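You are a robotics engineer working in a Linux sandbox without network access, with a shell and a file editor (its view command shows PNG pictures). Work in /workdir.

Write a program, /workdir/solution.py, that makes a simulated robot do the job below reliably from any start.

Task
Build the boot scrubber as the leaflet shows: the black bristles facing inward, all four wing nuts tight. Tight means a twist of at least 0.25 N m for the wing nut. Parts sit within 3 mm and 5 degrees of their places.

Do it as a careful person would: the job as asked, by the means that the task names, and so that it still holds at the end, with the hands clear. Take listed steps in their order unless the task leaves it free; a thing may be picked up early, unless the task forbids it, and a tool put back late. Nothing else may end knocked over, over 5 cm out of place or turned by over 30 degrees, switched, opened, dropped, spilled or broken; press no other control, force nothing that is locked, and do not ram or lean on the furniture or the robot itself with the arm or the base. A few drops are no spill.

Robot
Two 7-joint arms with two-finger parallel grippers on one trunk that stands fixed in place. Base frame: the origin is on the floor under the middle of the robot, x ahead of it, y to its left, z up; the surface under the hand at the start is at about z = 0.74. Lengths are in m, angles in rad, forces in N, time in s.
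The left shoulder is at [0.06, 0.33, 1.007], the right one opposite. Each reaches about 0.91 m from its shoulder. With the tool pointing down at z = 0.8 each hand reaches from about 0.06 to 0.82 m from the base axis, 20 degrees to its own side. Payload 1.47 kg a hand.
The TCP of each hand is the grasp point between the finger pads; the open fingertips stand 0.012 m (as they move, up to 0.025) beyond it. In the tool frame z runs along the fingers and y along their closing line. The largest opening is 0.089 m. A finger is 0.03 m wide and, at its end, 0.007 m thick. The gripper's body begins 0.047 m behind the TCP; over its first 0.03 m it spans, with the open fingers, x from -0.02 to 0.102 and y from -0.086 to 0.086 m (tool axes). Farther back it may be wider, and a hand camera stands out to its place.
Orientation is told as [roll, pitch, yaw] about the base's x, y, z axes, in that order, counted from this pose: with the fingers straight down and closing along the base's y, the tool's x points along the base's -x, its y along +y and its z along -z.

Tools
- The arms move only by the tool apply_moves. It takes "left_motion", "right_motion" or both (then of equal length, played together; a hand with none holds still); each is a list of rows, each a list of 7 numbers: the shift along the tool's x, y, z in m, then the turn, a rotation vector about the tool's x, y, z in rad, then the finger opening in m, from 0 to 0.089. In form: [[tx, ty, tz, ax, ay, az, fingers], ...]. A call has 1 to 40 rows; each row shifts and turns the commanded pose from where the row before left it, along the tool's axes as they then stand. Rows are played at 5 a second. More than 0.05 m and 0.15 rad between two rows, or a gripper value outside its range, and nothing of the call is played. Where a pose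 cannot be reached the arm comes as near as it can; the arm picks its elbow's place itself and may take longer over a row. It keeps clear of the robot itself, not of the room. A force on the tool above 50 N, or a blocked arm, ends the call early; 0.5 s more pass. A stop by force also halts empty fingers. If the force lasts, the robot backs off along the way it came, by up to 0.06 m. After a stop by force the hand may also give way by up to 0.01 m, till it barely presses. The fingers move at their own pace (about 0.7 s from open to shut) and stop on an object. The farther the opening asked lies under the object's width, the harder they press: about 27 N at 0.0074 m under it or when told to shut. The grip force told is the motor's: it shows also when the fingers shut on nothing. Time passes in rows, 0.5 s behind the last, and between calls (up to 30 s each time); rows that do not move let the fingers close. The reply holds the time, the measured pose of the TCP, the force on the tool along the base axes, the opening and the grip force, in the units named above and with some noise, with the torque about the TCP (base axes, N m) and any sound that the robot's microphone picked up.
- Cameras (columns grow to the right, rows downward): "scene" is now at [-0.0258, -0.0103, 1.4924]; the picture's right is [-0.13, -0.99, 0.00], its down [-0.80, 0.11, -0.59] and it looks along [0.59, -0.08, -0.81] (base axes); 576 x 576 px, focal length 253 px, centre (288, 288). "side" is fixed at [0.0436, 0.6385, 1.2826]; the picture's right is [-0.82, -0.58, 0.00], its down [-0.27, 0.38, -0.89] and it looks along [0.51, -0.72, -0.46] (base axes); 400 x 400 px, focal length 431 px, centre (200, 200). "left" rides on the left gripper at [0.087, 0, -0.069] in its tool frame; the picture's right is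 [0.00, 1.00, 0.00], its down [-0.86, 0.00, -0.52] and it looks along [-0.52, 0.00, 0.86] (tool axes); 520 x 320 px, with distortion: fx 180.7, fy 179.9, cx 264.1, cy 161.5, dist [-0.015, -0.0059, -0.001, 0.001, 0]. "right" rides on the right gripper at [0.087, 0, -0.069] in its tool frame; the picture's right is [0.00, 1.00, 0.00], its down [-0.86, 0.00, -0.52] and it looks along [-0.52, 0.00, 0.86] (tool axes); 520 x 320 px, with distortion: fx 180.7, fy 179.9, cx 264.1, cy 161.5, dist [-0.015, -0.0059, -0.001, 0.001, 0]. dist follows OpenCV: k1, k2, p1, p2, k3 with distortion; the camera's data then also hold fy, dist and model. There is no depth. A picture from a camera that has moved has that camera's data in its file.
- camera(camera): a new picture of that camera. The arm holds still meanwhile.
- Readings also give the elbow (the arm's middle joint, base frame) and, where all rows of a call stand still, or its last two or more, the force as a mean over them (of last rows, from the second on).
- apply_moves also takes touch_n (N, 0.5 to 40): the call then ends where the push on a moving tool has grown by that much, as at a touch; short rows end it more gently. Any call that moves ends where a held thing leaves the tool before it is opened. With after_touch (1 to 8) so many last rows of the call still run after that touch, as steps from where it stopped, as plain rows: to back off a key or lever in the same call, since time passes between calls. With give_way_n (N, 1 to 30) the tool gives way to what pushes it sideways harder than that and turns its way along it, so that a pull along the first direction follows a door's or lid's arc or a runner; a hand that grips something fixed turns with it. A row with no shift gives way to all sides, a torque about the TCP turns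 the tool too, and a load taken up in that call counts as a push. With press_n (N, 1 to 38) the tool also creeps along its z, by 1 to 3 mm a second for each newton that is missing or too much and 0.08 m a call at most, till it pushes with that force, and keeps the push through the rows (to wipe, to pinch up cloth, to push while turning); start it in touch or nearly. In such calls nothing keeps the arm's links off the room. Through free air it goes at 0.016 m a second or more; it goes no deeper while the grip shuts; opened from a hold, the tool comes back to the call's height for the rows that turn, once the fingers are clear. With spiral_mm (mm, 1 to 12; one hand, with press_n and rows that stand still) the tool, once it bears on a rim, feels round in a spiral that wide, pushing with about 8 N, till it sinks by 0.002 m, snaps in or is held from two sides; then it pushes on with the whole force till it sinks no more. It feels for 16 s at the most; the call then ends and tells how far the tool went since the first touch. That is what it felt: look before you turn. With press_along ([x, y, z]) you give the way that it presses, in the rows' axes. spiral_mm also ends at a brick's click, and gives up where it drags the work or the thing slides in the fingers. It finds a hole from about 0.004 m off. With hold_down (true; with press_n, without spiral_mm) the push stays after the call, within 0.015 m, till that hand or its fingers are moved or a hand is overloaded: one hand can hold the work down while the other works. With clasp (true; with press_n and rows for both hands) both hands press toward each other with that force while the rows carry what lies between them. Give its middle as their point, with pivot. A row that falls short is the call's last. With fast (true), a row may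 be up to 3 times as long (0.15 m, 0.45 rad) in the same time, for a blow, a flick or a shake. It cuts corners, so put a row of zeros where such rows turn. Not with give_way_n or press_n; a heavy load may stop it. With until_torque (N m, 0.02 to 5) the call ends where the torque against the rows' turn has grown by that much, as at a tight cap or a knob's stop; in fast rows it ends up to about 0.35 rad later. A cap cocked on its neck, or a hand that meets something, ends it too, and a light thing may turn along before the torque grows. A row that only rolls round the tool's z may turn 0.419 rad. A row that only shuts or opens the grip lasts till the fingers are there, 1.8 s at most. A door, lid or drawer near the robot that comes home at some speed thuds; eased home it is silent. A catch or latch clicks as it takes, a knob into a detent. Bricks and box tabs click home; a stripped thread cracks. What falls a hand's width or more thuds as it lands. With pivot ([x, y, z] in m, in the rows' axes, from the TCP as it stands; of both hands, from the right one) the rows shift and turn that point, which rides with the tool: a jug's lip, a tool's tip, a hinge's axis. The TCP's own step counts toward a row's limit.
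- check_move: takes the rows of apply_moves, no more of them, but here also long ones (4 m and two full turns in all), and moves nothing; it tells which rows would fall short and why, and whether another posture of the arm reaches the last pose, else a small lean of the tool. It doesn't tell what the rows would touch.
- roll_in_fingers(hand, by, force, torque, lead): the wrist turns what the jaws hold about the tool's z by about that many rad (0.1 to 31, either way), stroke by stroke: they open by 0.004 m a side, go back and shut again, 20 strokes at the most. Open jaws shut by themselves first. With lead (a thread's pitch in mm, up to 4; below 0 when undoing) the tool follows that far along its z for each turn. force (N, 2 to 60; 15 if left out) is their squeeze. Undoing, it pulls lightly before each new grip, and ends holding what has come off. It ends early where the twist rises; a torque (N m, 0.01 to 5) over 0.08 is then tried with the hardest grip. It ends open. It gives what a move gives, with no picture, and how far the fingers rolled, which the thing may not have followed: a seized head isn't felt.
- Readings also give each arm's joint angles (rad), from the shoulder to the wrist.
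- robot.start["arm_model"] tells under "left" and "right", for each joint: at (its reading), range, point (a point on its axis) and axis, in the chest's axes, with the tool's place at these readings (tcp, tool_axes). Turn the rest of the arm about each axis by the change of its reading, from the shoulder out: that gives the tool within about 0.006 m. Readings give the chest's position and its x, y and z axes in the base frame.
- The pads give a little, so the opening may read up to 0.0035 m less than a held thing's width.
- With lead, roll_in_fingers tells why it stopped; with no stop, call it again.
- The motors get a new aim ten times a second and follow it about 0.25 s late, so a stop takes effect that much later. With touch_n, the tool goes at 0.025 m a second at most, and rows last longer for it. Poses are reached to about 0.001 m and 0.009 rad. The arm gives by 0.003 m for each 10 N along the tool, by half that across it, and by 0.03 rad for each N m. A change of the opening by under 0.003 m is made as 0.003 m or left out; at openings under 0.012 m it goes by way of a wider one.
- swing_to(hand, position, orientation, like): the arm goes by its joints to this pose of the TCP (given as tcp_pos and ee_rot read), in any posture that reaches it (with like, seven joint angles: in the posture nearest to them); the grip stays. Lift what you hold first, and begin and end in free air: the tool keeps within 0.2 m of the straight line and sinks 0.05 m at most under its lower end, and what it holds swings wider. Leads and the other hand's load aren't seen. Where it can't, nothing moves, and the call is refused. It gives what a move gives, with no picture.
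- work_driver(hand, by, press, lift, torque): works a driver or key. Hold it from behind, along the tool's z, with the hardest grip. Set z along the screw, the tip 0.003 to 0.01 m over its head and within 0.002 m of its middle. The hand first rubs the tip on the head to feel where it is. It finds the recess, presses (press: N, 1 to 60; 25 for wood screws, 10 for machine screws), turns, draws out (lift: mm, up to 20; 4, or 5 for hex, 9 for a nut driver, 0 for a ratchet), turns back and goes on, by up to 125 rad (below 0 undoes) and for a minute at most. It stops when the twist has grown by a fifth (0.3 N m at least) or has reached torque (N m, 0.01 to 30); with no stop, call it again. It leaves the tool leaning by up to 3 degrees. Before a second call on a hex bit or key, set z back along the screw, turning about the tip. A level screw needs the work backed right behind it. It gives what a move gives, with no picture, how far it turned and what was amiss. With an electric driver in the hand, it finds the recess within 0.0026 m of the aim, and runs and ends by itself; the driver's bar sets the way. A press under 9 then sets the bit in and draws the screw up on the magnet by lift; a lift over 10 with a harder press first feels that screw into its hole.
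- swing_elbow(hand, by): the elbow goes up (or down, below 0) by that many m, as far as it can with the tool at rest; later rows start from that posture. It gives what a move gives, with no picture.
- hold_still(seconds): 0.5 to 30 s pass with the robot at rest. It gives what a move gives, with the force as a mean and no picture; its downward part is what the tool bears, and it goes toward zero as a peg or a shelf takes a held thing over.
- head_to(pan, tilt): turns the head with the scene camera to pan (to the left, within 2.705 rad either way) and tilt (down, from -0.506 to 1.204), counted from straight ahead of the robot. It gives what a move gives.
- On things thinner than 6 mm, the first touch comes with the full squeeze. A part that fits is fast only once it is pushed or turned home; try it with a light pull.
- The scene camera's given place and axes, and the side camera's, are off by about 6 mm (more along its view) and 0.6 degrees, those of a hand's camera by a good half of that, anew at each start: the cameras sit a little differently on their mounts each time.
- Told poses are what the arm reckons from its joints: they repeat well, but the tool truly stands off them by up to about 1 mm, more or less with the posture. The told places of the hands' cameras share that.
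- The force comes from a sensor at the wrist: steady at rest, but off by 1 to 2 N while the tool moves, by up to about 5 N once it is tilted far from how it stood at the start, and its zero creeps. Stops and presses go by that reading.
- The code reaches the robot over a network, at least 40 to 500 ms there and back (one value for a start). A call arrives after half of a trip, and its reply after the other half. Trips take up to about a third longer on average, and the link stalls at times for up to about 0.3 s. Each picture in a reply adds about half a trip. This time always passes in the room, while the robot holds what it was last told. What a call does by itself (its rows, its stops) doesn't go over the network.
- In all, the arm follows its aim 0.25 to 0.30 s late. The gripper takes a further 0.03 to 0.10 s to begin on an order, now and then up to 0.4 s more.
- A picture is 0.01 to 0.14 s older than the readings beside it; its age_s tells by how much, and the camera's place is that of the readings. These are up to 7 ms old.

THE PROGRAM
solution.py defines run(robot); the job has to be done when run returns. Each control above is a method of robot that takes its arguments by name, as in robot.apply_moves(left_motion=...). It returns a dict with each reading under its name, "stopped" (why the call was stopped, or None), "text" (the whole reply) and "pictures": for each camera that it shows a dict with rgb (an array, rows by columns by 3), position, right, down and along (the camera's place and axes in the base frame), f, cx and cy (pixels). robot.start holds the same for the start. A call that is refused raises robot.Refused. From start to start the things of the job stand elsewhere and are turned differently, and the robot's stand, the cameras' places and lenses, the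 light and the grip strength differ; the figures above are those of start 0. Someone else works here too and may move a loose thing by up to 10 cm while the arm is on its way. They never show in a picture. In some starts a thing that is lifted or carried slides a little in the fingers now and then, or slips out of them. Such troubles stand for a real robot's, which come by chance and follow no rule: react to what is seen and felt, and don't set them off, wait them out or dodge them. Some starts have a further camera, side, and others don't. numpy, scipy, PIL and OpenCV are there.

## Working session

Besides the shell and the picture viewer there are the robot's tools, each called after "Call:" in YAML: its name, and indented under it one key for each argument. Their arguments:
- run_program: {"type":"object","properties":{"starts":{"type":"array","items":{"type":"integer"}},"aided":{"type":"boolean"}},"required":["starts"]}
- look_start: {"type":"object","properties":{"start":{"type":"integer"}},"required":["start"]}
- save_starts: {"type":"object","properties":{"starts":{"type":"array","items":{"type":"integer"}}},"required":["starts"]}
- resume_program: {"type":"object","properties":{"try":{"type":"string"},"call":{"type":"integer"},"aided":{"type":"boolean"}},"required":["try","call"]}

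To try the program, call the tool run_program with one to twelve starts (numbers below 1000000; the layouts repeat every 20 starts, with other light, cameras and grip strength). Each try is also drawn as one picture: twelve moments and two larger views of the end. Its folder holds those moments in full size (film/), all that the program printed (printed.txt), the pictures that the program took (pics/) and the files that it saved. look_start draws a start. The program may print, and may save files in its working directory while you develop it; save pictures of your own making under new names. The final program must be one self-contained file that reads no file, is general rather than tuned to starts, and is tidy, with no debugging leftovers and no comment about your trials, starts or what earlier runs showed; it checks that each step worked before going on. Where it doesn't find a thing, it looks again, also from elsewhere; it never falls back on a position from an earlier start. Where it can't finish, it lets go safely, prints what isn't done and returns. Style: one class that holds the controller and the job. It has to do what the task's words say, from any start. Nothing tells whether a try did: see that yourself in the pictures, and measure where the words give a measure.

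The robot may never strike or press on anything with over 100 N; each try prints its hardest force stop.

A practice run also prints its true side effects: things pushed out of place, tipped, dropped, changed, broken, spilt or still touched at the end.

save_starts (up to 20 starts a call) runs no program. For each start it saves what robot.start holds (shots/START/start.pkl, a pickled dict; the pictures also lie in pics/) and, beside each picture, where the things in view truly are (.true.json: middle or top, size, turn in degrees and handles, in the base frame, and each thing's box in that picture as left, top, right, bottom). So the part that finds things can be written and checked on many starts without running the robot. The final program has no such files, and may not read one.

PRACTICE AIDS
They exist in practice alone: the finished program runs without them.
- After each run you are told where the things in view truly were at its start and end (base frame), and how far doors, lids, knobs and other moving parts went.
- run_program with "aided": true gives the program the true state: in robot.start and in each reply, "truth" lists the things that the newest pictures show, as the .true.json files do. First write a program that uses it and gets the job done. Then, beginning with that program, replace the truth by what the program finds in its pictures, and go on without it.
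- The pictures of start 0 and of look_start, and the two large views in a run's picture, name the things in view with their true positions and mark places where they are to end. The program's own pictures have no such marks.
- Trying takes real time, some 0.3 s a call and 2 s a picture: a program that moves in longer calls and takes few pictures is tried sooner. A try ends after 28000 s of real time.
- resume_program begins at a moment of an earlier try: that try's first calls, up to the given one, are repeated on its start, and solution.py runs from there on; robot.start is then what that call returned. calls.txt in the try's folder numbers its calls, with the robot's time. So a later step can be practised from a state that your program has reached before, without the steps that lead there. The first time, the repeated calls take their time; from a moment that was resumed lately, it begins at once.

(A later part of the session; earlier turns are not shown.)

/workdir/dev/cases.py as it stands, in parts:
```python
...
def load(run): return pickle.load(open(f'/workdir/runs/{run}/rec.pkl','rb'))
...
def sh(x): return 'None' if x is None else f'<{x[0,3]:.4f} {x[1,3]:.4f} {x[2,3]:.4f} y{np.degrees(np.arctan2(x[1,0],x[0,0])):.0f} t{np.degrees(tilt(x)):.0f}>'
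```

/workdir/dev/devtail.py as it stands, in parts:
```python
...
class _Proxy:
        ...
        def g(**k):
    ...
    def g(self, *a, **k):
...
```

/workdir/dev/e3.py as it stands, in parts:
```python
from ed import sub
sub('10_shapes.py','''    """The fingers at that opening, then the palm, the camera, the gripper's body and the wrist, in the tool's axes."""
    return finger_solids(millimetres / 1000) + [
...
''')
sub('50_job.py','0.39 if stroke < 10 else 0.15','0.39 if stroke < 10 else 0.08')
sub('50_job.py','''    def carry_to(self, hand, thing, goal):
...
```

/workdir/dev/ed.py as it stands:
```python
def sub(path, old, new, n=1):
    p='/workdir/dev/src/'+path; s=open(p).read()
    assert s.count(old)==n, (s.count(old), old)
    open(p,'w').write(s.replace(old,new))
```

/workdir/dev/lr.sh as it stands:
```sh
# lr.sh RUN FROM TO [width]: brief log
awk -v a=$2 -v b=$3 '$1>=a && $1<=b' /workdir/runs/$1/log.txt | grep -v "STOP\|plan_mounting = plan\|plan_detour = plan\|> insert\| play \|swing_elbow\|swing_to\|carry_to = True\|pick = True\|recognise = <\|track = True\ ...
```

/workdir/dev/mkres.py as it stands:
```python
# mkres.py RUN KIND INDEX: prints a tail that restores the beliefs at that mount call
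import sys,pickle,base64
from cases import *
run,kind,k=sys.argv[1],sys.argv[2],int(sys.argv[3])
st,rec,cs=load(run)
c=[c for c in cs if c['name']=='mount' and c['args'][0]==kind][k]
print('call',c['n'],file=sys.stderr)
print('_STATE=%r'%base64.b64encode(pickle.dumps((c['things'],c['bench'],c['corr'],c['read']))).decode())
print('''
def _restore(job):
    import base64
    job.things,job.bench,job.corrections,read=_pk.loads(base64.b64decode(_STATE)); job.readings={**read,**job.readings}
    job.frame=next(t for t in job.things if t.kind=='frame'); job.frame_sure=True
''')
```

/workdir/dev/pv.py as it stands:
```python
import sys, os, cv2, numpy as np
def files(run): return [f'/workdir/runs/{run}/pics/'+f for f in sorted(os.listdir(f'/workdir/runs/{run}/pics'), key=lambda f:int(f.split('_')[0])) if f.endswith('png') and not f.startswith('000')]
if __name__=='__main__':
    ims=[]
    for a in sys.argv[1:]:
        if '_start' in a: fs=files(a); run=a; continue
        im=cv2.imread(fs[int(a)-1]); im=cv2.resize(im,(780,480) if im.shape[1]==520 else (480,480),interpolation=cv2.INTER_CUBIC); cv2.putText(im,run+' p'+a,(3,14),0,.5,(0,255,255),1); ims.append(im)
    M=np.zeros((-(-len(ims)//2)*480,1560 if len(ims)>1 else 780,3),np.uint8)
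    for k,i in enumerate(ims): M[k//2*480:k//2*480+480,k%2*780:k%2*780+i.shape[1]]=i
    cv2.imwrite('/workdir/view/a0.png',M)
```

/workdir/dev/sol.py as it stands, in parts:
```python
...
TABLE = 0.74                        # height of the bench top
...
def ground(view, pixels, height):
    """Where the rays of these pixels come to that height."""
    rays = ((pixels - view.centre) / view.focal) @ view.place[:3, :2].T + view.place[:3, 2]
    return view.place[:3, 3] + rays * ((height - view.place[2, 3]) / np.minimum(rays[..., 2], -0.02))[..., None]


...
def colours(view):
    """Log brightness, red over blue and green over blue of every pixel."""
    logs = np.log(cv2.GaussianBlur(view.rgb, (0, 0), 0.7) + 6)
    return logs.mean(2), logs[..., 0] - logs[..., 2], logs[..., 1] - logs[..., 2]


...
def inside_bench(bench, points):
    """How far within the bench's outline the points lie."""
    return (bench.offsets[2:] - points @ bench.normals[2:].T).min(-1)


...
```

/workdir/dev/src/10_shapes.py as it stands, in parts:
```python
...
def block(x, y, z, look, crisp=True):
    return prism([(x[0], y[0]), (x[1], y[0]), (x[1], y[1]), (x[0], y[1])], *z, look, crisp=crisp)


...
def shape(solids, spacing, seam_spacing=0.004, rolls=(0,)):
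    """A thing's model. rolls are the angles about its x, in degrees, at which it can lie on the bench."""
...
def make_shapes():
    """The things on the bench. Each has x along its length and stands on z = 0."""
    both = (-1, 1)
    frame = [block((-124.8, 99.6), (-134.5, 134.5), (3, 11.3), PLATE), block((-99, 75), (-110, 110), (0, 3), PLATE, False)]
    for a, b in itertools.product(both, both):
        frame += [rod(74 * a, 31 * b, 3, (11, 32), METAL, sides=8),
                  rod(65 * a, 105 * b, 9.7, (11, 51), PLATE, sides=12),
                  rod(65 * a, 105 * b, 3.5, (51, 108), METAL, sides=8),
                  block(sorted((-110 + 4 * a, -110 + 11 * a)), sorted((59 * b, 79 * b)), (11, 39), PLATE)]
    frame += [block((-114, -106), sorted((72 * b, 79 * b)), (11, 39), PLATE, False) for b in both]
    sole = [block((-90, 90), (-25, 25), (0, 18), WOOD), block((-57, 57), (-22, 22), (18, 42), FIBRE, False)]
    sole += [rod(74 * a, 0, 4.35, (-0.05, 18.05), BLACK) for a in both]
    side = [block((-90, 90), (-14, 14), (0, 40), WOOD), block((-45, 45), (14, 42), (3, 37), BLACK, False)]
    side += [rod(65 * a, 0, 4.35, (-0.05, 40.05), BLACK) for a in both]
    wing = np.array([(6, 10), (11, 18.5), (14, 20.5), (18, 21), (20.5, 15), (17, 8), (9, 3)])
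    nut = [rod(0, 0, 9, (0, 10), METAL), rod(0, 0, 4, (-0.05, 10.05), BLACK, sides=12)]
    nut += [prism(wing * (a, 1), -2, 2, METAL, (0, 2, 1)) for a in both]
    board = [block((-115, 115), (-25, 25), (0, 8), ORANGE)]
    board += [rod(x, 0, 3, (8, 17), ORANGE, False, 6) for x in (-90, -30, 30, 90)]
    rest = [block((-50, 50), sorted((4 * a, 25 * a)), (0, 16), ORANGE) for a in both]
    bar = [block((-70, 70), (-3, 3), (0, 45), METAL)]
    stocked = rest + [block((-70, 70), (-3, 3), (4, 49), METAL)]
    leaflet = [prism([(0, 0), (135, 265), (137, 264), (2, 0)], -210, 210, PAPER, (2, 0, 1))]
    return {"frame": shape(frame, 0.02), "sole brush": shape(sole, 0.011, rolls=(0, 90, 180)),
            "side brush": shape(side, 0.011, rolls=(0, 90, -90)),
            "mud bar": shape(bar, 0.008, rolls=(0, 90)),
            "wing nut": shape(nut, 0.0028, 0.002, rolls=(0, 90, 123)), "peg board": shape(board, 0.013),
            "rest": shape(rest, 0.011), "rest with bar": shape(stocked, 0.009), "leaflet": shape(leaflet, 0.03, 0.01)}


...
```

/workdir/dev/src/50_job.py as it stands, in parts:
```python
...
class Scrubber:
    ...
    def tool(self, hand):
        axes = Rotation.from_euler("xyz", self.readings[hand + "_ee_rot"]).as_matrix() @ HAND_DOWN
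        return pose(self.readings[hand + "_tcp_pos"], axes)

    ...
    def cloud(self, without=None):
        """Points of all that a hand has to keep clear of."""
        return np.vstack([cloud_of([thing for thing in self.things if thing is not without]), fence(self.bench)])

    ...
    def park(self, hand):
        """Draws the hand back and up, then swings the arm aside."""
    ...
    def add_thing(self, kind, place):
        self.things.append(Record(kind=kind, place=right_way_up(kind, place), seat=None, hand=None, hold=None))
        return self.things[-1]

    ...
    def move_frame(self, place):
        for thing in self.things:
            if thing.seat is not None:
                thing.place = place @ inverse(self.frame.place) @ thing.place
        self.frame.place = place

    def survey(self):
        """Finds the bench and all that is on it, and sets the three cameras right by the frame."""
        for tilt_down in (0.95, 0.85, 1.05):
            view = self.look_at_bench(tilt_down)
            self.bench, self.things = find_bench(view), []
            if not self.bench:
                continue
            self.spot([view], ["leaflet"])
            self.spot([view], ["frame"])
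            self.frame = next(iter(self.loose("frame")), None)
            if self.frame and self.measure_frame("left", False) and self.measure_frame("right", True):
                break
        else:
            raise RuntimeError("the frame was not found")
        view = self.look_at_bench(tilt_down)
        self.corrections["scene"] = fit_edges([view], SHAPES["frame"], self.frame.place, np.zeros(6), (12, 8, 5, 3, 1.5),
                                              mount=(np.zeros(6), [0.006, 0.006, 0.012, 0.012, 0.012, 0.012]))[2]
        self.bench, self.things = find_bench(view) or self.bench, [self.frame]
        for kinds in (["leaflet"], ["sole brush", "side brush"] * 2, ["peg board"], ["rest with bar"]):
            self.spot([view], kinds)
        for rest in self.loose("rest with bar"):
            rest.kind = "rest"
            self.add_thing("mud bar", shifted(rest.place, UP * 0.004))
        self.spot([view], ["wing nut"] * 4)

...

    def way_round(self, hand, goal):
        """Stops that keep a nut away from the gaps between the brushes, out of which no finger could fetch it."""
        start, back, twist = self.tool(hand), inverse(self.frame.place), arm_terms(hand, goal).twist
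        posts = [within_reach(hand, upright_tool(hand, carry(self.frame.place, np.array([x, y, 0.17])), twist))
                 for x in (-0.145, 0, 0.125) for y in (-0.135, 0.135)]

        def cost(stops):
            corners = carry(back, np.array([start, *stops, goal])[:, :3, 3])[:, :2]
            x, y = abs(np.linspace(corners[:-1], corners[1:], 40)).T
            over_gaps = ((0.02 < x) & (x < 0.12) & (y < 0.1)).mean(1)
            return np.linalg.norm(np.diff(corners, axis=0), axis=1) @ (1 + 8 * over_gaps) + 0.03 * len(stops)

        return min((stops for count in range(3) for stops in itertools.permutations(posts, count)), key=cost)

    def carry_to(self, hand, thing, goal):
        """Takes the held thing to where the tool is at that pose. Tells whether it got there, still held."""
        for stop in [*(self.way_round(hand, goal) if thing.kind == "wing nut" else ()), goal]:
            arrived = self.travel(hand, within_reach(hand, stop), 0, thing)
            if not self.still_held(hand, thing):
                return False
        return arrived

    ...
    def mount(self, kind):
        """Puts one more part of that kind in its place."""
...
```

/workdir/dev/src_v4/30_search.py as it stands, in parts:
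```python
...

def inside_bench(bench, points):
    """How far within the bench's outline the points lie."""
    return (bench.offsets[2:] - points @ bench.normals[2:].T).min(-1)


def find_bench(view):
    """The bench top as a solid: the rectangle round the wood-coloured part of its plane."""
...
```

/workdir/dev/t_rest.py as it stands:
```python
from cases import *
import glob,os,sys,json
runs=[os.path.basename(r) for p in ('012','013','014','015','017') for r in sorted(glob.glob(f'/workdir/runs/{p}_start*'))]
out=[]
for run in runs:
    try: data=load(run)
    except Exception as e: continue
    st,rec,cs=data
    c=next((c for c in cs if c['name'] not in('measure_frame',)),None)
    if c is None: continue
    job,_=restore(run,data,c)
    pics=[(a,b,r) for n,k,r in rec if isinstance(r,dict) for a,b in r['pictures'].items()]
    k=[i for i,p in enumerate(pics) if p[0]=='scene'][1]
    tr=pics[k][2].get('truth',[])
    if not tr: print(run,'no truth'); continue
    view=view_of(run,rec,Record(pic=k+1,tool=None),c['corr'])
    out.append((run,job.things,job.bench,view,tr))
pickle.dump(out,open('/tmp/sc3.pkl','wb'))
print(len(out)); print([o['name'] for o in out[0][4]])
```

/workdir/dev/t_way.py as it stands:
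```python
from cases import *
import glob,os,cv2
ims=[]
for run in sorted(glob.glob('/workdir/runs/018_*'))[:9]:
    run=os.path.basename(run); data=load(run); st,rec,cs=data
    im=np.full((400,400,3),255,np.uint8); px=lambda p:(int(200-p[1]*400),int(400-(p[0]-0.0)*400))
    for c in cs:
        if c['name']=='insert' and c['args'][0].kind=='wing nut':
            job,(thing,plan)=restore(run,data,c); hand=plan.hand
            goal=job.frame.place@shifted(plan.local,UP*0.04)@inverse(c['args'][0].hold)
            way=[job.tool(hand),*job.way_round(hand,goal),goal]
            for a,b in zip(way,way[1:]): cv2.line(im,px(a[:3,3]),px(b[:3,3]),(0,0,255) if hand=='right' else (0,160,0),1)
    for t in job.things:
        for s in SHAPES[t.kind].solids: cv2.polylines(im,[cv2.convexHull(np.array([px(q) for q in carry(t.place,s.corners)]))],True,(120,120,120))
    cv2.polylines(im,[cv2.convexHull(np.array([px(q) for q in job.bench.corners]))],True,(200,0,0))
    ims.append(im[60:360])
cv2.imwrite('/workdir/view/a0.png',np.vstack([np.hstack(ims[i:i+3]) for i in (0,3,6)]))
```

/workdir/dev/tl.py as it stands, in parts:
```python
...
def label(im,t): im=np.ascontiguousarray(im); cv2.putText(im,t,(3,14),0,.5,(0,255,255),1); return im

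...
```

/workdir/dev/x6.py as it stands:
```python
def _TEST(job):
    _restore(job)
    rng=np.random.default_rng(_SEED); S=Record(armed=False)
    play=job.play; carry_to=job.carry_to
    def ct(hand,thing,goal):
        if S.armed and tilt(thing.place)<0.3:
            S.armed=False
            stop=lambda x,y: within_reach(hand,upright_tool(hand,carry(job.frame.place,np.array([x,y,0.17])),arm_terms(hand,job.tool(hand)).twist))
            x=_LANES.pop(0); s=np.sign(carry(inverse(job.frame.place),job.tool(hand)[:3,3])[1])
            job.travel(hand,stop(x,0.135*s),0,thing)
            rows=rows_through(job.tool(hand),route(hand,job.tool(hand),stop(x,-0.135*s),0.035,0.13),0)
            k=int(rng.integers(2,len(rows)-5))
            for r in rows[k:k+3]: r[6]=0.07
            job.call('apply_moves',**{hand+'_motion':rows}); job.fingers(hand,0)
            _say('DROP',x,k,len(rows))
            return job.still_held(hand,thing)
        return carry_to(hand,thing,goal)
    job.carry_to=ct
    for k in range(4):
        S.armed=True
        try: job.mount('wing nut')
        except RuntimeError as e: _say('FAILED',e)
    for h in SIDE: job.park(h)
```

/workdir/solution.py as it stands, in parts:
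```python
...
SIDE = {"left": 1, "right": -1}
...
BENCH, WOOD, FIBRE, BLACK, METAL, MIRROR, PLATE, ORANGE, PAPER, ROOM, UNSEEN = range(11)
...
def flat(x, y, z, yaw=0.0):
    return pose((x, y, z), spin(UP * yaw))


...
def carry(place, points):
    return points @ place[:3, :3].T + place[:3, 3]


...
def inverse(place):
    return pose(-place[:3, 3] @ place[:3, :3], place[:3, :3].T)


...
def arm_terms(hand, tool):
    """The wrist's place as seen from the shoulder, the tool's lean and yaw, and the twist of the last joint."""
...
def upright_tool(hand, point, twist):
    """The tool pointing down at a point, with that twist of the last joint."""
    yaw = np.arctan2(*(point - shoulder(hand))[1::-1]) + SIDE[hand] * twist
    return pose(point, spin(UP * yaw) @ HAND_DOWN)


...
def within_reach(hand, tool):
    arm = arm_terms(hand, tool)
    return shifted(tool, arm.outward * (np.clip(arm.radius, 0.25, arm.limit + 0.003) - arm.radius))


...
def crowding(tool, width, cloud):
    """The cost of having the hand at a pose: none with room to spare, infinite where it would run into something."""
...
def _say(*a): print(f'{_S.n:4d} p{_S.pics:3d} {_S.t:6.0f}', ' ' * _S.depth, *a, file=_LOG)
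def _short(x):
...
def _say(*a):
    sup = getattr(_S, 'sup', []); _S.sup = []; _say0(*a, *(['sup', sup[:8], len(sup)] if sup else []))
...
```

View /workdir/view/a0.png

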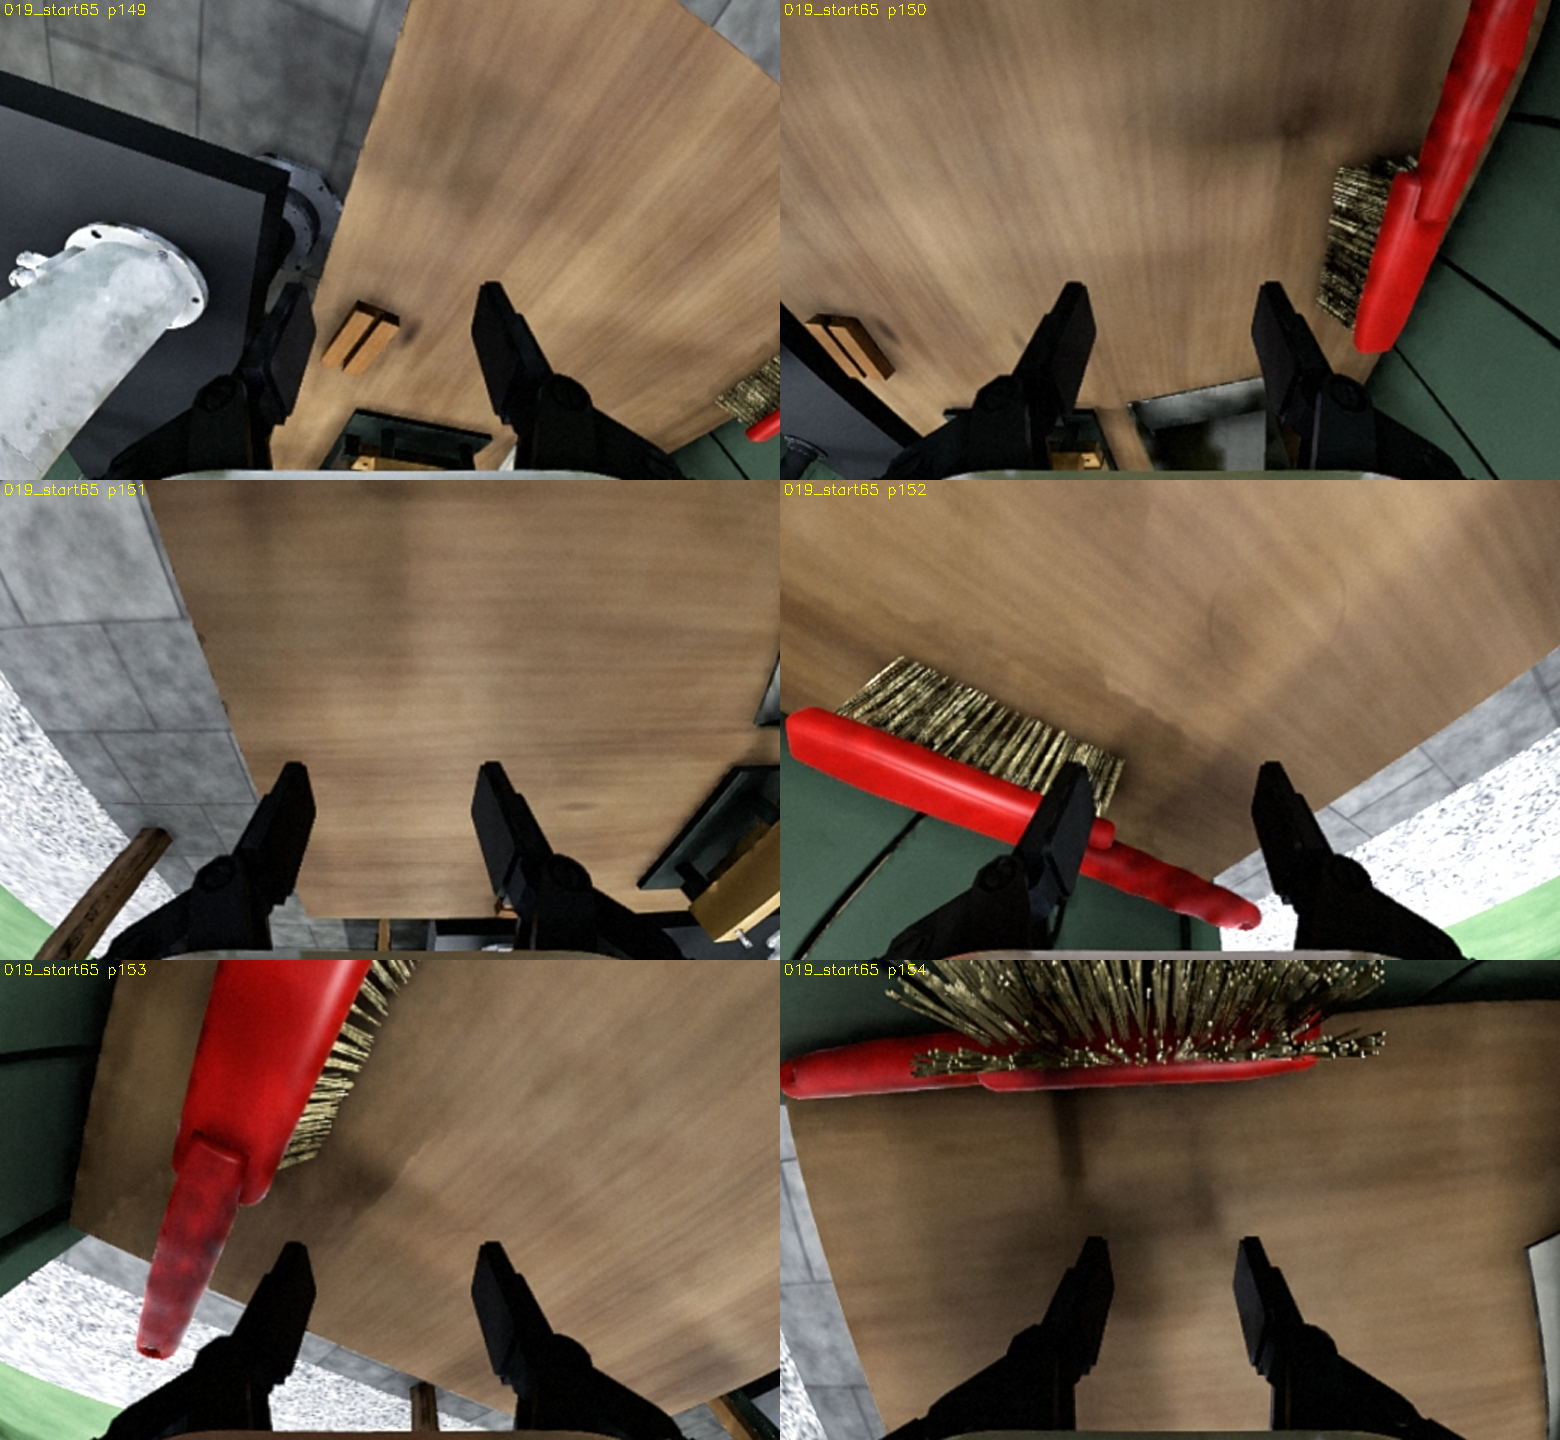

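```bash
cd /workdir/dev; python t_rest.py >/dev/null; cat > t_hb.py <<'EOF'
from cases import *
import cv2
seen=set(); ims=[]
for run,things,bench,view,tr in pickle.load(open('/tmp/sc3.pkl','rb')):
    lay=int(run.split('start')[1])%20
    if lay in seen: continue
    seen.add(lay)
    im=cv2.resize(view.rgb[170:300,60:280,::-1].astype(np.uint8),None,fx=1.6,fy=1.6,interpolation=cv2.INTER_CUBIC); cv2.putText(im,str(lay),(3,14),0,.5,(0,255,255),1); ims.append(im)
    light,red,green=colours(view); 
    px=np.argwhere((red-green>0.9)&(light>2.8))[:,::-1]; g=ground(view,px,TABLE+0.06); g=g[inside_bench(bench,g)>-0.03]
    print(lay,len(g),g.min(0)[:2] if len(g) else '',g.max(0)[:2] if len(g) else '', 'bench far',bench.corners[:,0].max().round(2))
while len(ims)%4: ims.append(ims[0]*0)
cv2.imwrite('/workdir/view/a0.png',np.vstack([np.hstack(ims[i:i+4]) for i in range(0,len(ims),4)]))
EOF
python t_hb.py
```

```text
0 435 [0.9036 0.3133] [0.9618 0.6034] bench far 1.04
12 427 [0.8055 0.3168] [0.8692 0.6051] bench far 0.93
17 374 [0.9038 0.4121] [0.9654 0.7027] bench far 1.05
2 653 [0.857  0.4138] [0.9149 0.7122] bench far 0.99
3 487 [0.8033 0.1294] [0.8892 0.6506] bench far 0.94
5 408 [0.8053 0.3674] [0.8668 0.6591] bench far 0.94
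7 459 [0.9552 0.3641] [1.0135 0.6572] bench far 1.1
8 385 [0.8025 0.3122] [0.8603 0.6011] bench far 0.94
10 378 [0.8076 0.4623] [0.8672 0.7586] bench far 0.94
11 342 [0.9521 0.4126] [1.0102 0.7024] bench far 1.1
15 616 [0.9027 0.1143] [1.0204 0.7077] bench far 1.05
4 522 [0.8081 0.0644] [0.9143 0.6564] bench far 0.94
6 522 [0.956  0.3865] [1.0158 0.659 ] bench far 1.11
9 317 [0.8537 0.3663] [0.9178 0.6553] bench far 1.0
1 415 [0.854 0.264] [0.9137 0.5516] bench far 1.0
13 377 [0.8529 0.4124] [0.9129 0.7037] bench far 0.99
14 529 [0.8026 0.2635] [0.8629 0.5533] bench far 0.93
16 460 [0.8576 0.3636] [0.9133 0.6544] bench far 0.99
18 355 [0.9557 0.3606] [1.0162 0.659 ] bench far 1.1
19 552 [ 0.8535 -0.0607] [0.9666 0.6025] bench far 0.99
```

View /workdir/view/a0.png

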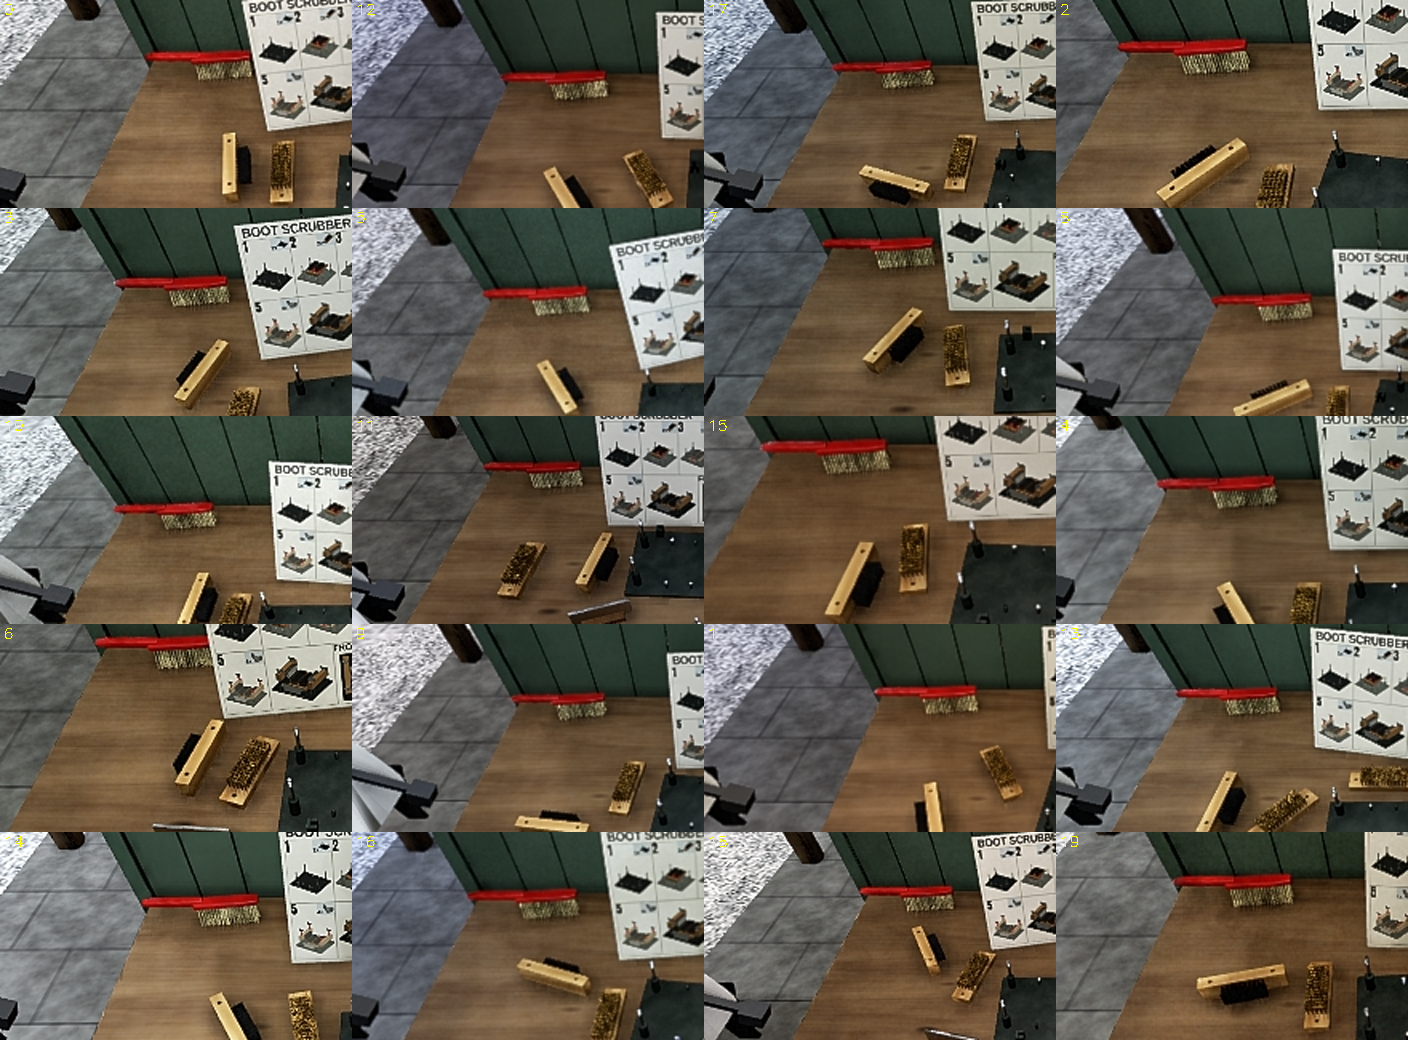

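```bash
cd /workdir/dev; cat > e4.py <<'EOF'
from ed import sub
sub('10_shapes.py','''"leaflet": shape(leaflet, 0.03, 0.01)}''','''"leaflet": shape(leaflet, 0.03, 0.01),
            "hand brush": shape([block((-170, 170), (-40, 40), (0, 80), UNSEEN)], 0.03)}''')
sub('30_search.py','''def inside_bench(bench, points):''','''def find_hand_brush(view):
    """The pose of the red hand brush, which has no part in the job, if the picture shows it."""
    light, red, green = colours(view)
    groups, _ = ndimage.label((red - green > 0.9) & (light > 2.8))
    sizes = np.bincount(groups.ravel(), minlength=2)[1:]
    if sizes.max() < 100:
        return None
    points = ground(view, np.argwhere(groups == 1 + sizes.argmax())[:, ::-1], TABLE + 0.06)[:, :2]
    along = np.linalg.svd(points - points.mean(0), full_matrices=False)[2][0]
    return flat(*(points.min(0) + points.max(0)) / 2, TABLE, np.arctan2(along[1], along[0]))


def inside_bench(bench, points):''')
sub('50_job.py','''        self.bench, self.things = find_bench(view) or self.bench, [self.frame]
''','''        self.bench, self.things = find_bench(view) or self.bench, [self.frame]
        if (place := find_hand_brush(view)) is not None:
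            self.add_thing("hand brush", place)
''')
EOF
python e4.py; sh mk.sh; cat > t_hb.py <<'EOF'
from cases import *
for run,things,bench,view,tr in pickle.load(open('/tmp/sc3.pkl','rb')):
    p=find_hand_brush(view); print(run[9:],sh(p)[1:14],round(bench.corners[:,0].max()-p[0,3],2),end=' | ')
EOF
python t_hb.py; python mkres.py 018_start65 "wing nut" 0 >> ../solution.py; echo "_SEED=2; _LANES=[-0.145]*4" >> ../solution.py; cat x6.py >> ../solution.py; sed -i "s/^    _restore(job)$/    _restore(job); job.add_thing('hand brush',flat(0.836,0.513,TABLE,np.pi\/2))/" ../solution.py
```

```text
0 0.9327 0.4583 0.11 | 12 0.8373 0.4609 0.09 | 17 0.9346 0.5574 0.11 | 2 0.8860 0.5630 0.1 | 3 0.8326 0.5082 0.1 | 5 0.8361 0.5133 0.1 | 7 0.9843 0.5106 0.12 | 8 0.8314 0.4567 0.1 | 10 0.8374 0.6105 0.1 | 11 0.9812 0.5575 0.12 | 15 0.9364 0.5598 0.11 | 4 0.8361 0.5105 0.1 | 6 0.9859 0.5228 0.12 | 9 0.8857 0.5108 0.11 | 40 0.9155 0.4355 0.1 | 43 0.8327 0.5063 0.09 | 45 0.8425 0.5097 0.1 | 48 0.8307 0.4587 0.09 | 41 0.8838 0.4078 0.11 | 44 0.8337 0.5095 0.1 | 46 0.9806 0.5229 0.11 | 49 0.8877 0.5105 0.1 | 50 0.8361 0.6086 0.1 | 51 0.9848 0.5623 0.12 | 53 0.8829 0.5581 0.1 | 54 0.8327 0.4084 0.1 | 55 0.9342 0.5614 0.1 | 56 0.8855 0.5090 0.1 | 58 0.9860 0.5098 0.12 | 59 0.8855 0.4573 0.1 | 41 0.8850 0.4071 0.11 | 46 0.9802 0.5218 0.12 | 50 0.8372 0.6109 0.1 | 51 0.9810 0.5605 0.12 | 55 0.9340 0.5578 0.11 | 58 0.9868 0.5089 0.11 | call 181
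```

Call:
resume_program:
  try: "018_start65"
  call: 181
  aided: true

```text
start 65: the program ran to its end; ended at 1770 s after 755 calls; force stops 0; side effects: none; picture: runs/020_start65/film.png
truly, at the start (base frame, m): scrubber frame middle [0.434, 0.049, 0.794], turned -90.0 degrees; sole brush middle [0.375, 0.295, 0.761], turned 4.0 degrees; side brush middle [0.527, 0.371, 0.76], turned -54.0 degrees; sole brush middle [0.485, -0.134, 0.761], turned -88.0 degrees; side brush middle [0.45, -0.26, 0.76], turned 84.0 degrees; mud bar middle [0.285, 0.328, 0.766], turned -99.0 degrees; wing nut middle [0.41, -0.436, 0.751], turned -64.0 degrees; wing nut middle [0.447, -0.341, 0.751], turned -139.0 degrees; wing nut middle [0.264, -0.102, 0.751], turned -74.0 degrees; wing nut middle [0.377, -0.363, 0.751], turned 0.0 degrees; peg board middle [0.299, -0.255, 0.748], turned -90.0 degrees; slotted rest middle [0.285, 0.328, 0.748], turned -99.0 degrees
truly, at the end (base frame, m): scrubber frame middle [0.434, 0.049, 0.794], turned -90.0 degrees; sole brush middle [0.447, 0.08, 0.773], turned -90.0 degrees; side brush middle [0.448, 0.14, 0.812], turned -90.0 degrees; sole brush middle [0.446, 0.017, 0.773], turned -90.0 degrees; side brush middle [0.446, -0.042, 0.812], turned 90.0 degrees; mud bar middle [0.336, 0.049, 0.774], turned -90.0 degrees; wing nut middle [0.511, -0.056, 0.843], turned 35.0 degrees; wing nut middle [0.512, 0.154, 0.843], turned -86.0 degrees; wing nut middle [0.382, 0.154, 0.843], turned -119.0 degrees; wing nut middle [0.381, -0.056, 0.843], turned 34.0 degrees; slotted rest middle [0.283, 0.328, 0.748], turned -98.0 degrees; peg board middle [0.299, -0.256, 0.748], turned -90.0 degrees
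```

```bash
cd /workdir; sh dev/lr.sh 020_start65 0 1400 | grep -v "CHECK\|recognise = None\|lower\|tighten\|fasten\|seat_of\|plan_mounting = None" | sed 's/ hold<[^>]*>//; s/PICK plan(\([a-z]*\) c\([0-9]*\) \(seat[A-Za-z0-9]*\) \(ax.\).*gc[0-9]* <[^t]*\(t[0-9]*\)>.*/PICK \1 c\2 \3 \4 \5/' | cut -c1-110 | awk 'NR<=110'
```

```text
 0 p 0 0 > mount N
 6 p 2 397 inspect N<.264 -.101 .739 y106 t0> ERR[ 0. 0 -1. ] tt0
 7 p 2 397 PICK right c0 seat0 ax0 t180
 14 p 4 410 mh N<.263 -.101 .760 y106 t0> ERR[-0 -0 0.4] tt0
 16 p 4 416 SOUND heard: thud
 17 p 4 417 DROP -0.145 7 13
 17 p 4 417 insert = False N<.302 .184 .740 y122 t0>
 32 p 10 450 inspect N<.287 .081 .748 y-109 t91> ERR[ 0 -0 -0.9] tt90
 35 p 10 450 PICK left c4 seatNone ax0 t168
 44 p 12 470 mh N<.287 .082 .769 y-109 t91> ERR[-0 0 0.9] tt90
 49 p 12 486 set_down = None N<.379 .252 .745 y-60 t29>
 53 p 14 495 inspect N<.381 .252 .740 y119 t0> ERR[ 0 0 -0.1] tt0
 54 p 14 495 PICK left c1 seat1 ax0 t180
 61 p 16 507 mh N<.382 .252 .761 y120 t0> ERR[0 1. 0.8] tt1
 63 p 17 512 mh N<.382 .154 .876 y90 t0> ERR[-0. 0 -0.3] tt0
 65 p 18 515 mh N<.382 .154 .854 y90 t0> ERR[0 0 0.8] tt0
 67 p 18 519 insert N<.382 .154 .840 y89 t0>
 73 p 20 528 inspect N<.382 .154 .839 y89 t0> ERR[0 0 0.1] tt0
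 161 p 22 684 inspect N<.382 .154 .831 y-118 t0> ERR[ 0 0 -0.6] tt0
 161 p 22 684 mount = None 
 161 p 22 684 > mount N
 167 p 24 698 inspect N<.446 -.341 .739 y40 t0> ERR[-0 -0 -0.8] tt0
 169 p 24 698 PICK right c0 seat0 ax0 t180
 176 p 26 711 mh N<.446 -.341 .759 y41 t0> ERR[-0 -0 -0.2] tt0
 178 p 26 719 SOUND heard: thud
 179 p 26 720 DROP -0.145 3 13
 179 p 26 720 insert = False N<.301 .184 .740 y107 t0>
 188 p 30 735 inspect = False N<.301 .184 .740 y107 t0> ERR[-80 30 -92.5] tt0
 196 p 33 755 inspect N<.377 -.362 .740 y-179 t0> ERR[ 0 0 -0.3] tt0
 198 p 33 755 PICK right c0 seat0 ax0 t180
 205 p 35 765 mh N<.377 -.362 .760 y-179 t0> ERR[-0 -0 0.3] tt0
 207 p 36 771 mh N<.381 -.056 .882 y-120 t0> ERR[ 0 -0 0.7] tt0
 209 p 37 773 mh N<.382 -.056 .853 y-119 t0> ERR[-0 -0. 0.4] tt0
 213 p 37 785 insert N<.381 -.055 .840 y-120 t0>
 219 p 39 794 inspect N<.381 -.055 .839 y-120 t0> ERR[-0 0 0. ] tt0
 308 p 41 948 inspect N<.381 -.055 .832 y-146 t0> ERR[-0 0 -0.6] tt0
 308 p 41 948 mount = None 
 308 p 41 948 > mount N
 312 p 43 957 inspect N<.409 -.435 .739 y116 t0> ERR[-0 0 -1.1] tt0
 313 p 43 957 PICK right c0 seat2 ax0 t180
 320 p 45 968 mh N<.409 -.436 .758 y115 t0> ERR[-0 -0 -0.6] tt0
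 322 p 45 978 SOUND heard: thud
 323 p 45 979 DROP -0.145 2 13
 323 p 45 979 insert = False N<.302 .183 .740 y-162 t0>
 331 p 49 995 inspect = False N<.302 .183 .740 y-162 t0> ERR[-79 29 -92.5] tt0
 339 p 52 1016 inspect N<.303 -.065 .739 y-0 t0> ERR[ 1. -0 -1.5] tt0
 344 p 52 1022 PICK left c6 seat3 ax0 t155
 352 p 53 1038 pick = False N<.303 -.063 .739 y-0 t0>
 356 p 55 1046 inspect N<.305 -.063 .741 y77 t0> ERR[ 2 -0 1.4] tt0
 363 p 55 1054 PICK right c3 seat2 ax0 t169
 370 p 56 1068 pick = False N<.302 -.063 .741 y77 t0>
 374 p 58 1075 inspect N<.304 -.062 .740 y78 t0> ERR[-0 -0 -0.4] tt0
 377 p 58 1075 PICK right c3 seat2 ax0 t157
 384 p 60 1088 mh N<.305 -.062 .760 y78 t0> ERR[ 0 0 -0.1] tt0
 386 p 61 1094 mh N<.510 -.055 .882 y60 t0> ERR[ 0 -0 -0.3] tt1
 388 p 62 1096 mh N<.511 -.056 .853 y60 t0> ERR[ 0 0 -0.2] tt0
 390 p 62 1102 insert N<.511 -.056 .839 y60 t0>
 396 p 64 1112 inspect N<.511 -.056 .839 y59 t0> ERR[ 0 -0 -0.2] tt0
 481 p 66 1265 inspect N<.511 -.056 .831 y-145 t0> ERR[ 0 -0 -0.6] tt0
 481 p 66 1265 mount = None 
 481 p 66 1265 > mount N
 485 p 68 1271 inspect N<.332 -.130 .749 y119 t129> ERR[-0 -1 -5. ] tt124
 492 p 68 1277 PICK right c14 seatNone ax0 t164
 497 p 69 1288 pick = False N<.332 -.128 .751 y118 t129>
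 501 p 71 1294 inspect N<.333 -.129 .753 y116 t124> ERR[ 0 0 -0.5] tt124
 506 p 71 1300 PICK left c13 seatNone ax0 t168
 516 p 72 1319 pick = False N<.333 -.129 .753 y116 t124>
 520 p 74 1324 inspect N<.346 -.131 .748 y-151 t88> ERR[ 1 0 -0.4] tt90
 527 p 74 1332 PICK right c9 seatNone ax0 t169
 535 p 75 1347 pick = False N<.344 -.131 .748 y-153 t88>
 540 p 77 1356 inspect N<.351 -.128 .755 y-179 t145> ERR[ 0 -1 -2.4] tt90
 541 p 77 1356 PICK right c21 seatNone ax0 t180
 543 p 78 1372 track = False N<.351 -.128 .755 y-179 t145> ERR[ 0 -1 -2.4] tt90
 543 p 78 1372 pick = False N<.351 -.128 .755 y-179 t145>
 547 p 80 1378 inspect N<.349 -.133 .749 y-178 t90> ERR[ 0. -0 0.3] tt90
 549 p 80 1378 PICK right c21 seatNone ax0 t168
 557 p 82 1394 mh N<.349 -.133 .770 y178 t89> ERR[-0 0 0.4] tt90
 562 p 82 1407 set_down = None N<.400 -.186 .749 y-178 t89>
 566 p 84 1413 inspect N<.401 -.186 .748 y-174 t88> ERR[ 0 0 -0.3] tt90
 568 p 84 1413 PICK right c4 seatNone ax0 t157
 576 p 85 1432 pick = False N<.401 -.185 .748 y-174 t88>
 580 p 87 1437 inspect N<.402 -.193 .750 y140 t95> ERR[ 0 -0 0.1] tt90
 584 p 87 1437 PICK right c6 seatNone ax0 t164
 592 p 88 1457 pick = False N<.402 -.192 .749 y139 t94>
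 596 p 90 1463 inspect N<.399 -.189 .749 y48 t103> ERR[-1 0 -2.3] tt90
 598 p 90 1463 PICK right c4 seatNone ax0 t168
 606 p 92 1476 mh N<.401 -.191 .768 y47 t90> ERR[ 0 -0 -0.2] tt90
 612 p 92 1497 set_down = None N<.399 -.202 .745 y179 t18>
 616 p 94 1509 inspect N<.400 -.201 .739 y176 t0> ERR[-0. -0 -1. ] tt0
 617 p 94 1509 PICK right c1 seat3 ax0 t180
 625 p 96 1525 mh N<.399 -.200 .759 y177 t0> ERR[-0 -0 0.4] tt0
 627 p 96 1532 SOUND heard: thud
 628 p 96 1533 DROP -0.145 3 13
 628 p 96 1533 insert = False N<.300 .182 .740 y-139 t0>
 637 p100 1550 inspect = False N<.300 .182 .740 y-139 t0> ERR[-81 28 -92.5] tt0
 645 p103 1569 inspect N<.256 -.045 .741 y71 t0> ERR[0 0 0.6] tt0
 649 p103 1576 PICK left c0 seat3 ax0 t180
 657 p105 1591 mh N<.255 -.045 .760 y71 t0> ERR[0 0 1. ] tt0
 660 p106 1598 mh N<.511 .152 .882 y119 t0> ERR[0 0 0.5] tt1
 662 p107 1600 mh N<.512 .155 .854 y119 t0> ERR[0 0 0.8] tt1
 664 p107 1606 insert N<.511 .154 .840 y119 t0>
 670 p109 1616 inspect N<.512 .154 .839 y120 t0> ERR[0 0 0.1] tt0
 753 p111 1764 inspect N<.512 .154 .832 y94 t0> ERR[ 0 0 -0.5] tt0
 753 p111 1764 mount = None 
 755 p111 1770 END [('SO', 1), ('SI', 0), ('SI', 1), ('SO', 0), ('B', 0), ('N', 0), ('N', 1), ('N', 2), ('N', 
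```

```bash
cd /workdir/dev; python - <<'EOF'
from ed import sub
import re
s=open('src/50_job.py').read()
a=s.index('    def way_round'); b=s.index('    def carry_to')
s=s[:a]+'''    def way_round(self, hand, goal):
        """Stops that lead a nut round the frame: from between the brushes no finger could fetch it again."""
        start, back, twist = self.tool(hand), inverse(self.frame.place), arm_terms(hand, goal).twist
        posts = [within_reach(hand, upright_tool(hand, carry(self.frame.place, np.array([x, y, 0.17])), twist))
                 for x in (-0.145, 0.125) for y in (-0.135, 0.135)]

        def cost(stops):
            corners = carry(back, np.array([start, *stops, goal])[:, :3, 3])[:, :2]
            inside = (abs(np.linspace(corners[:-1], corners[1:], 40) + (0.01, 0)) < (0.12, 0.1)).all(2).mean(0)
            lengths = np.linalg.norm(np.diff(corners, axis=0), axis=1)
            return lengths @ (1 + 8 * inside) + 0.3 * sum(stop[0, 3] for stop in stops)

        return min((stops for count in range(3) for stops in itertools.permutations(posts, count)), key=cost)

'''+s[b:]
open('src/50_job.py','w').write(s)
EOF
sh mk.sh; python t_way.py
cat > x7.py <<'EOF'
def _TEST(job):
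    _restore(job)
    for kind,off in (("side brush",flat(0.05,0.06,0,0.3)),("side brush",flat(-0.012,0.015,0,-0.1)),("wing nut",flat(-0.08,-0.04,0,-0.2)),("wing nut",flat(0.02,0.02,0,0.0))):
        job.move_frame(job.frame.place@off); _say('CORRUPT',_short(job.frame))
        job.mount(kind)
    for h in SIDE: job.park(h)
EOF
python mkres.py 018_start63 "side brush" 0 >> ../solution.py; cat x7.py >> ../solution.py
```

```text
call 115
```

View /workdir/view/a0.png

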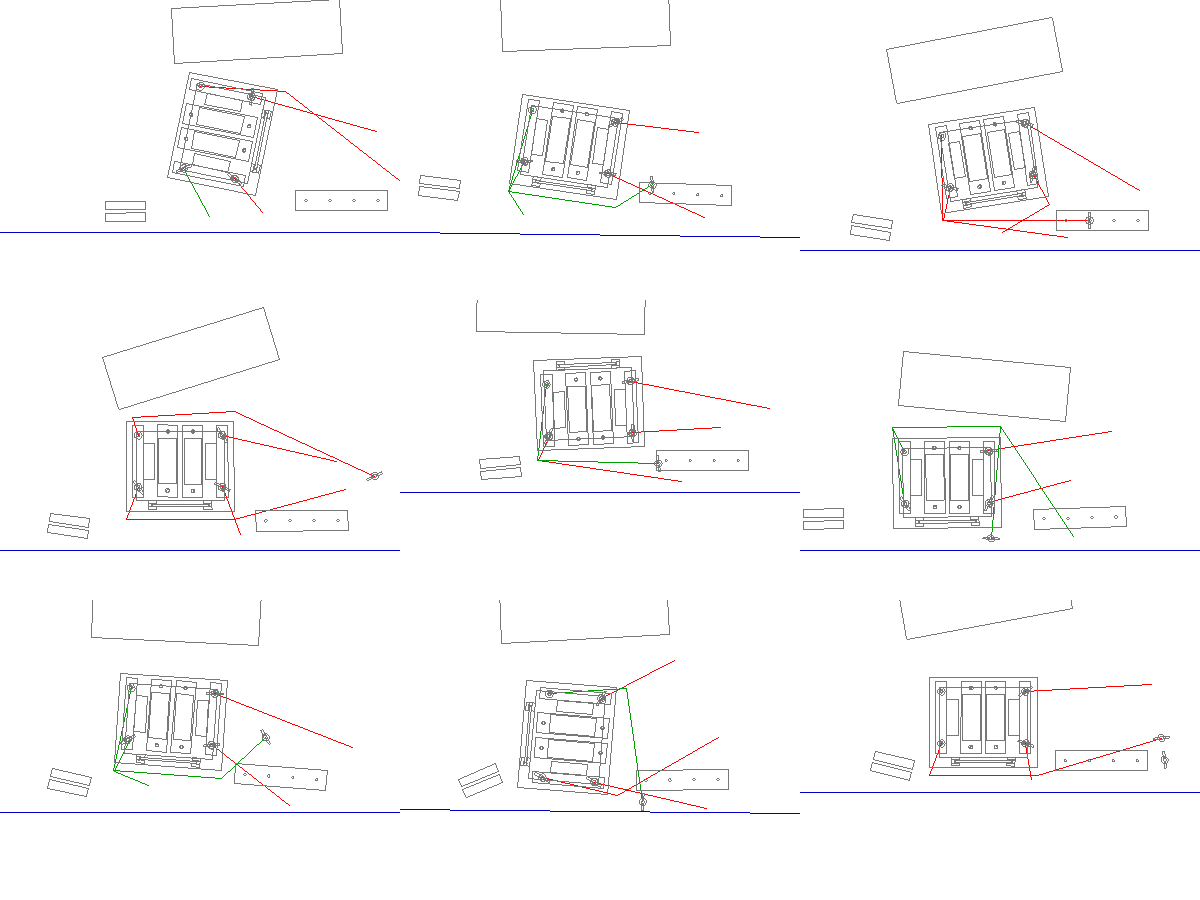

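```bash
cd /workdir/dev; python - <<'EOF'
from ed import sub
sub('50_job.py','''    def way_round(self, hand, goal):''','''    def way_round(self, hand, thing, goal):''')
sub('50_job.py','''for y in (-0.135, 0.135)]
''','''for y in (-0.135, 0.135)]
        posts = [post for post in posts if crowding(post, thing.width, self.cloud(thing)) < 0.5]
''')
sub('50_job.py','self.way_round(hand, goal)','self.way_round(hand, thing, goal)')
EOF
sed -i 's/job.way_round(hand,goal)/job.way_round(hand,thing,goal)/' t_way.py; sh mk.sh; python t_way.py; python mkres.py 018_start63 "side brush" 0 >> ../solution.py; cat x7.py >> ../solution.py
```

```text
call 115
```

Call:
resume_program:
  try: "018_start63"
  call: 115
  aided: true

```text
start 63: the program ran to its end; ended at 625 s after 153 calls; force stops 0; side effects: none; picture: runs/021_start63/film.png
truly, at the start (base frame, m): scrubber frame middle [0.45, 0.029, 0.794], turned -81.0 degrees; sole brush middle [0.433, 0.269, 0.761], turned -93.0 degrees; side brush middle [0.563, 0.384, 0.76], turned 70.0 degrees; sole brush middle [0.449, -0.191, 0.761], turned -87.0 degrees; side brush middle [0.531, -0.32, 0.76], turned -131.0 degrees; mud bar middle [0.282, 0.321, 0.766], turned -99.0 degrees; wing nut middle [0.27, -0.007, 0.751], turned -146.0 degrees; wing nut middle [0.299, -0.225, 0.759], turned 0.0 degrees; wing nut middle [0.255, -0.168, 0.751], turned 83.0 degrees; wing nut middle [0.373, -0.349, 0.751], turned 66.0 degrees; peg board middle [0.299, -0.255, 0.748], turned -90.0 degrees; slotted rest middle [0.282, 0.321, 0.748], turned -99.0 degrees
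truly, at the end (base frame, m): scrubber frame middle [0.45, 0.029, 0.794], turned -81.0 degrees; sole brush middle [0.457, 0.061, 0.773], turned -81.0 degrees; side brush middle [0.448, 0.121, 0.812], turned -81.0 degrees; sole brush middle [0.467, 0.0, 0.773], turned -81.0 degrees; side brush middle [0.477, -0.059, 0.812], turned 99.0 degrees; mud bar middle [0.353, 0.014, 0.774], turned -81.0 degrees; wing nut middle [0.27, -0.007, 0.751], turned -146.0 degrees; wing nut middle [0.299, -0.225, 0.759], turned 0.0 degrees; wing nut middle [0.255, -0.168, 0.751], turned 83.0 degrees; wing nut middle [0.373, -0.349, 0.751], turned 66.0 degrees; peg board middle [0.299, -0.255, 0.748], turned -90.0 degrees; slotted rest middle [0.282, 0.321, 0.748], turned -99.0 degrees
Traceback (most recent call last):
  File "solution.py", line 1745, in run
    try: _TEST(job) if '_TEST' in globals() else job.work()
         ~~~~~^^^^^
  File "solution.py", line 1760, in _TEST
    job.mount(kind)
    ~~~~~~~~~^^^^^^
  File "solution.py", line 1713, in g
    try: r = f(self, *a, **k)
             ~^^^^^^^^^^^^^^^
  File "solution.py", line 1588, in mount
    raise RuntimeError("the frame is not where it was")
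RuntimeError: the frame is not where it was
```

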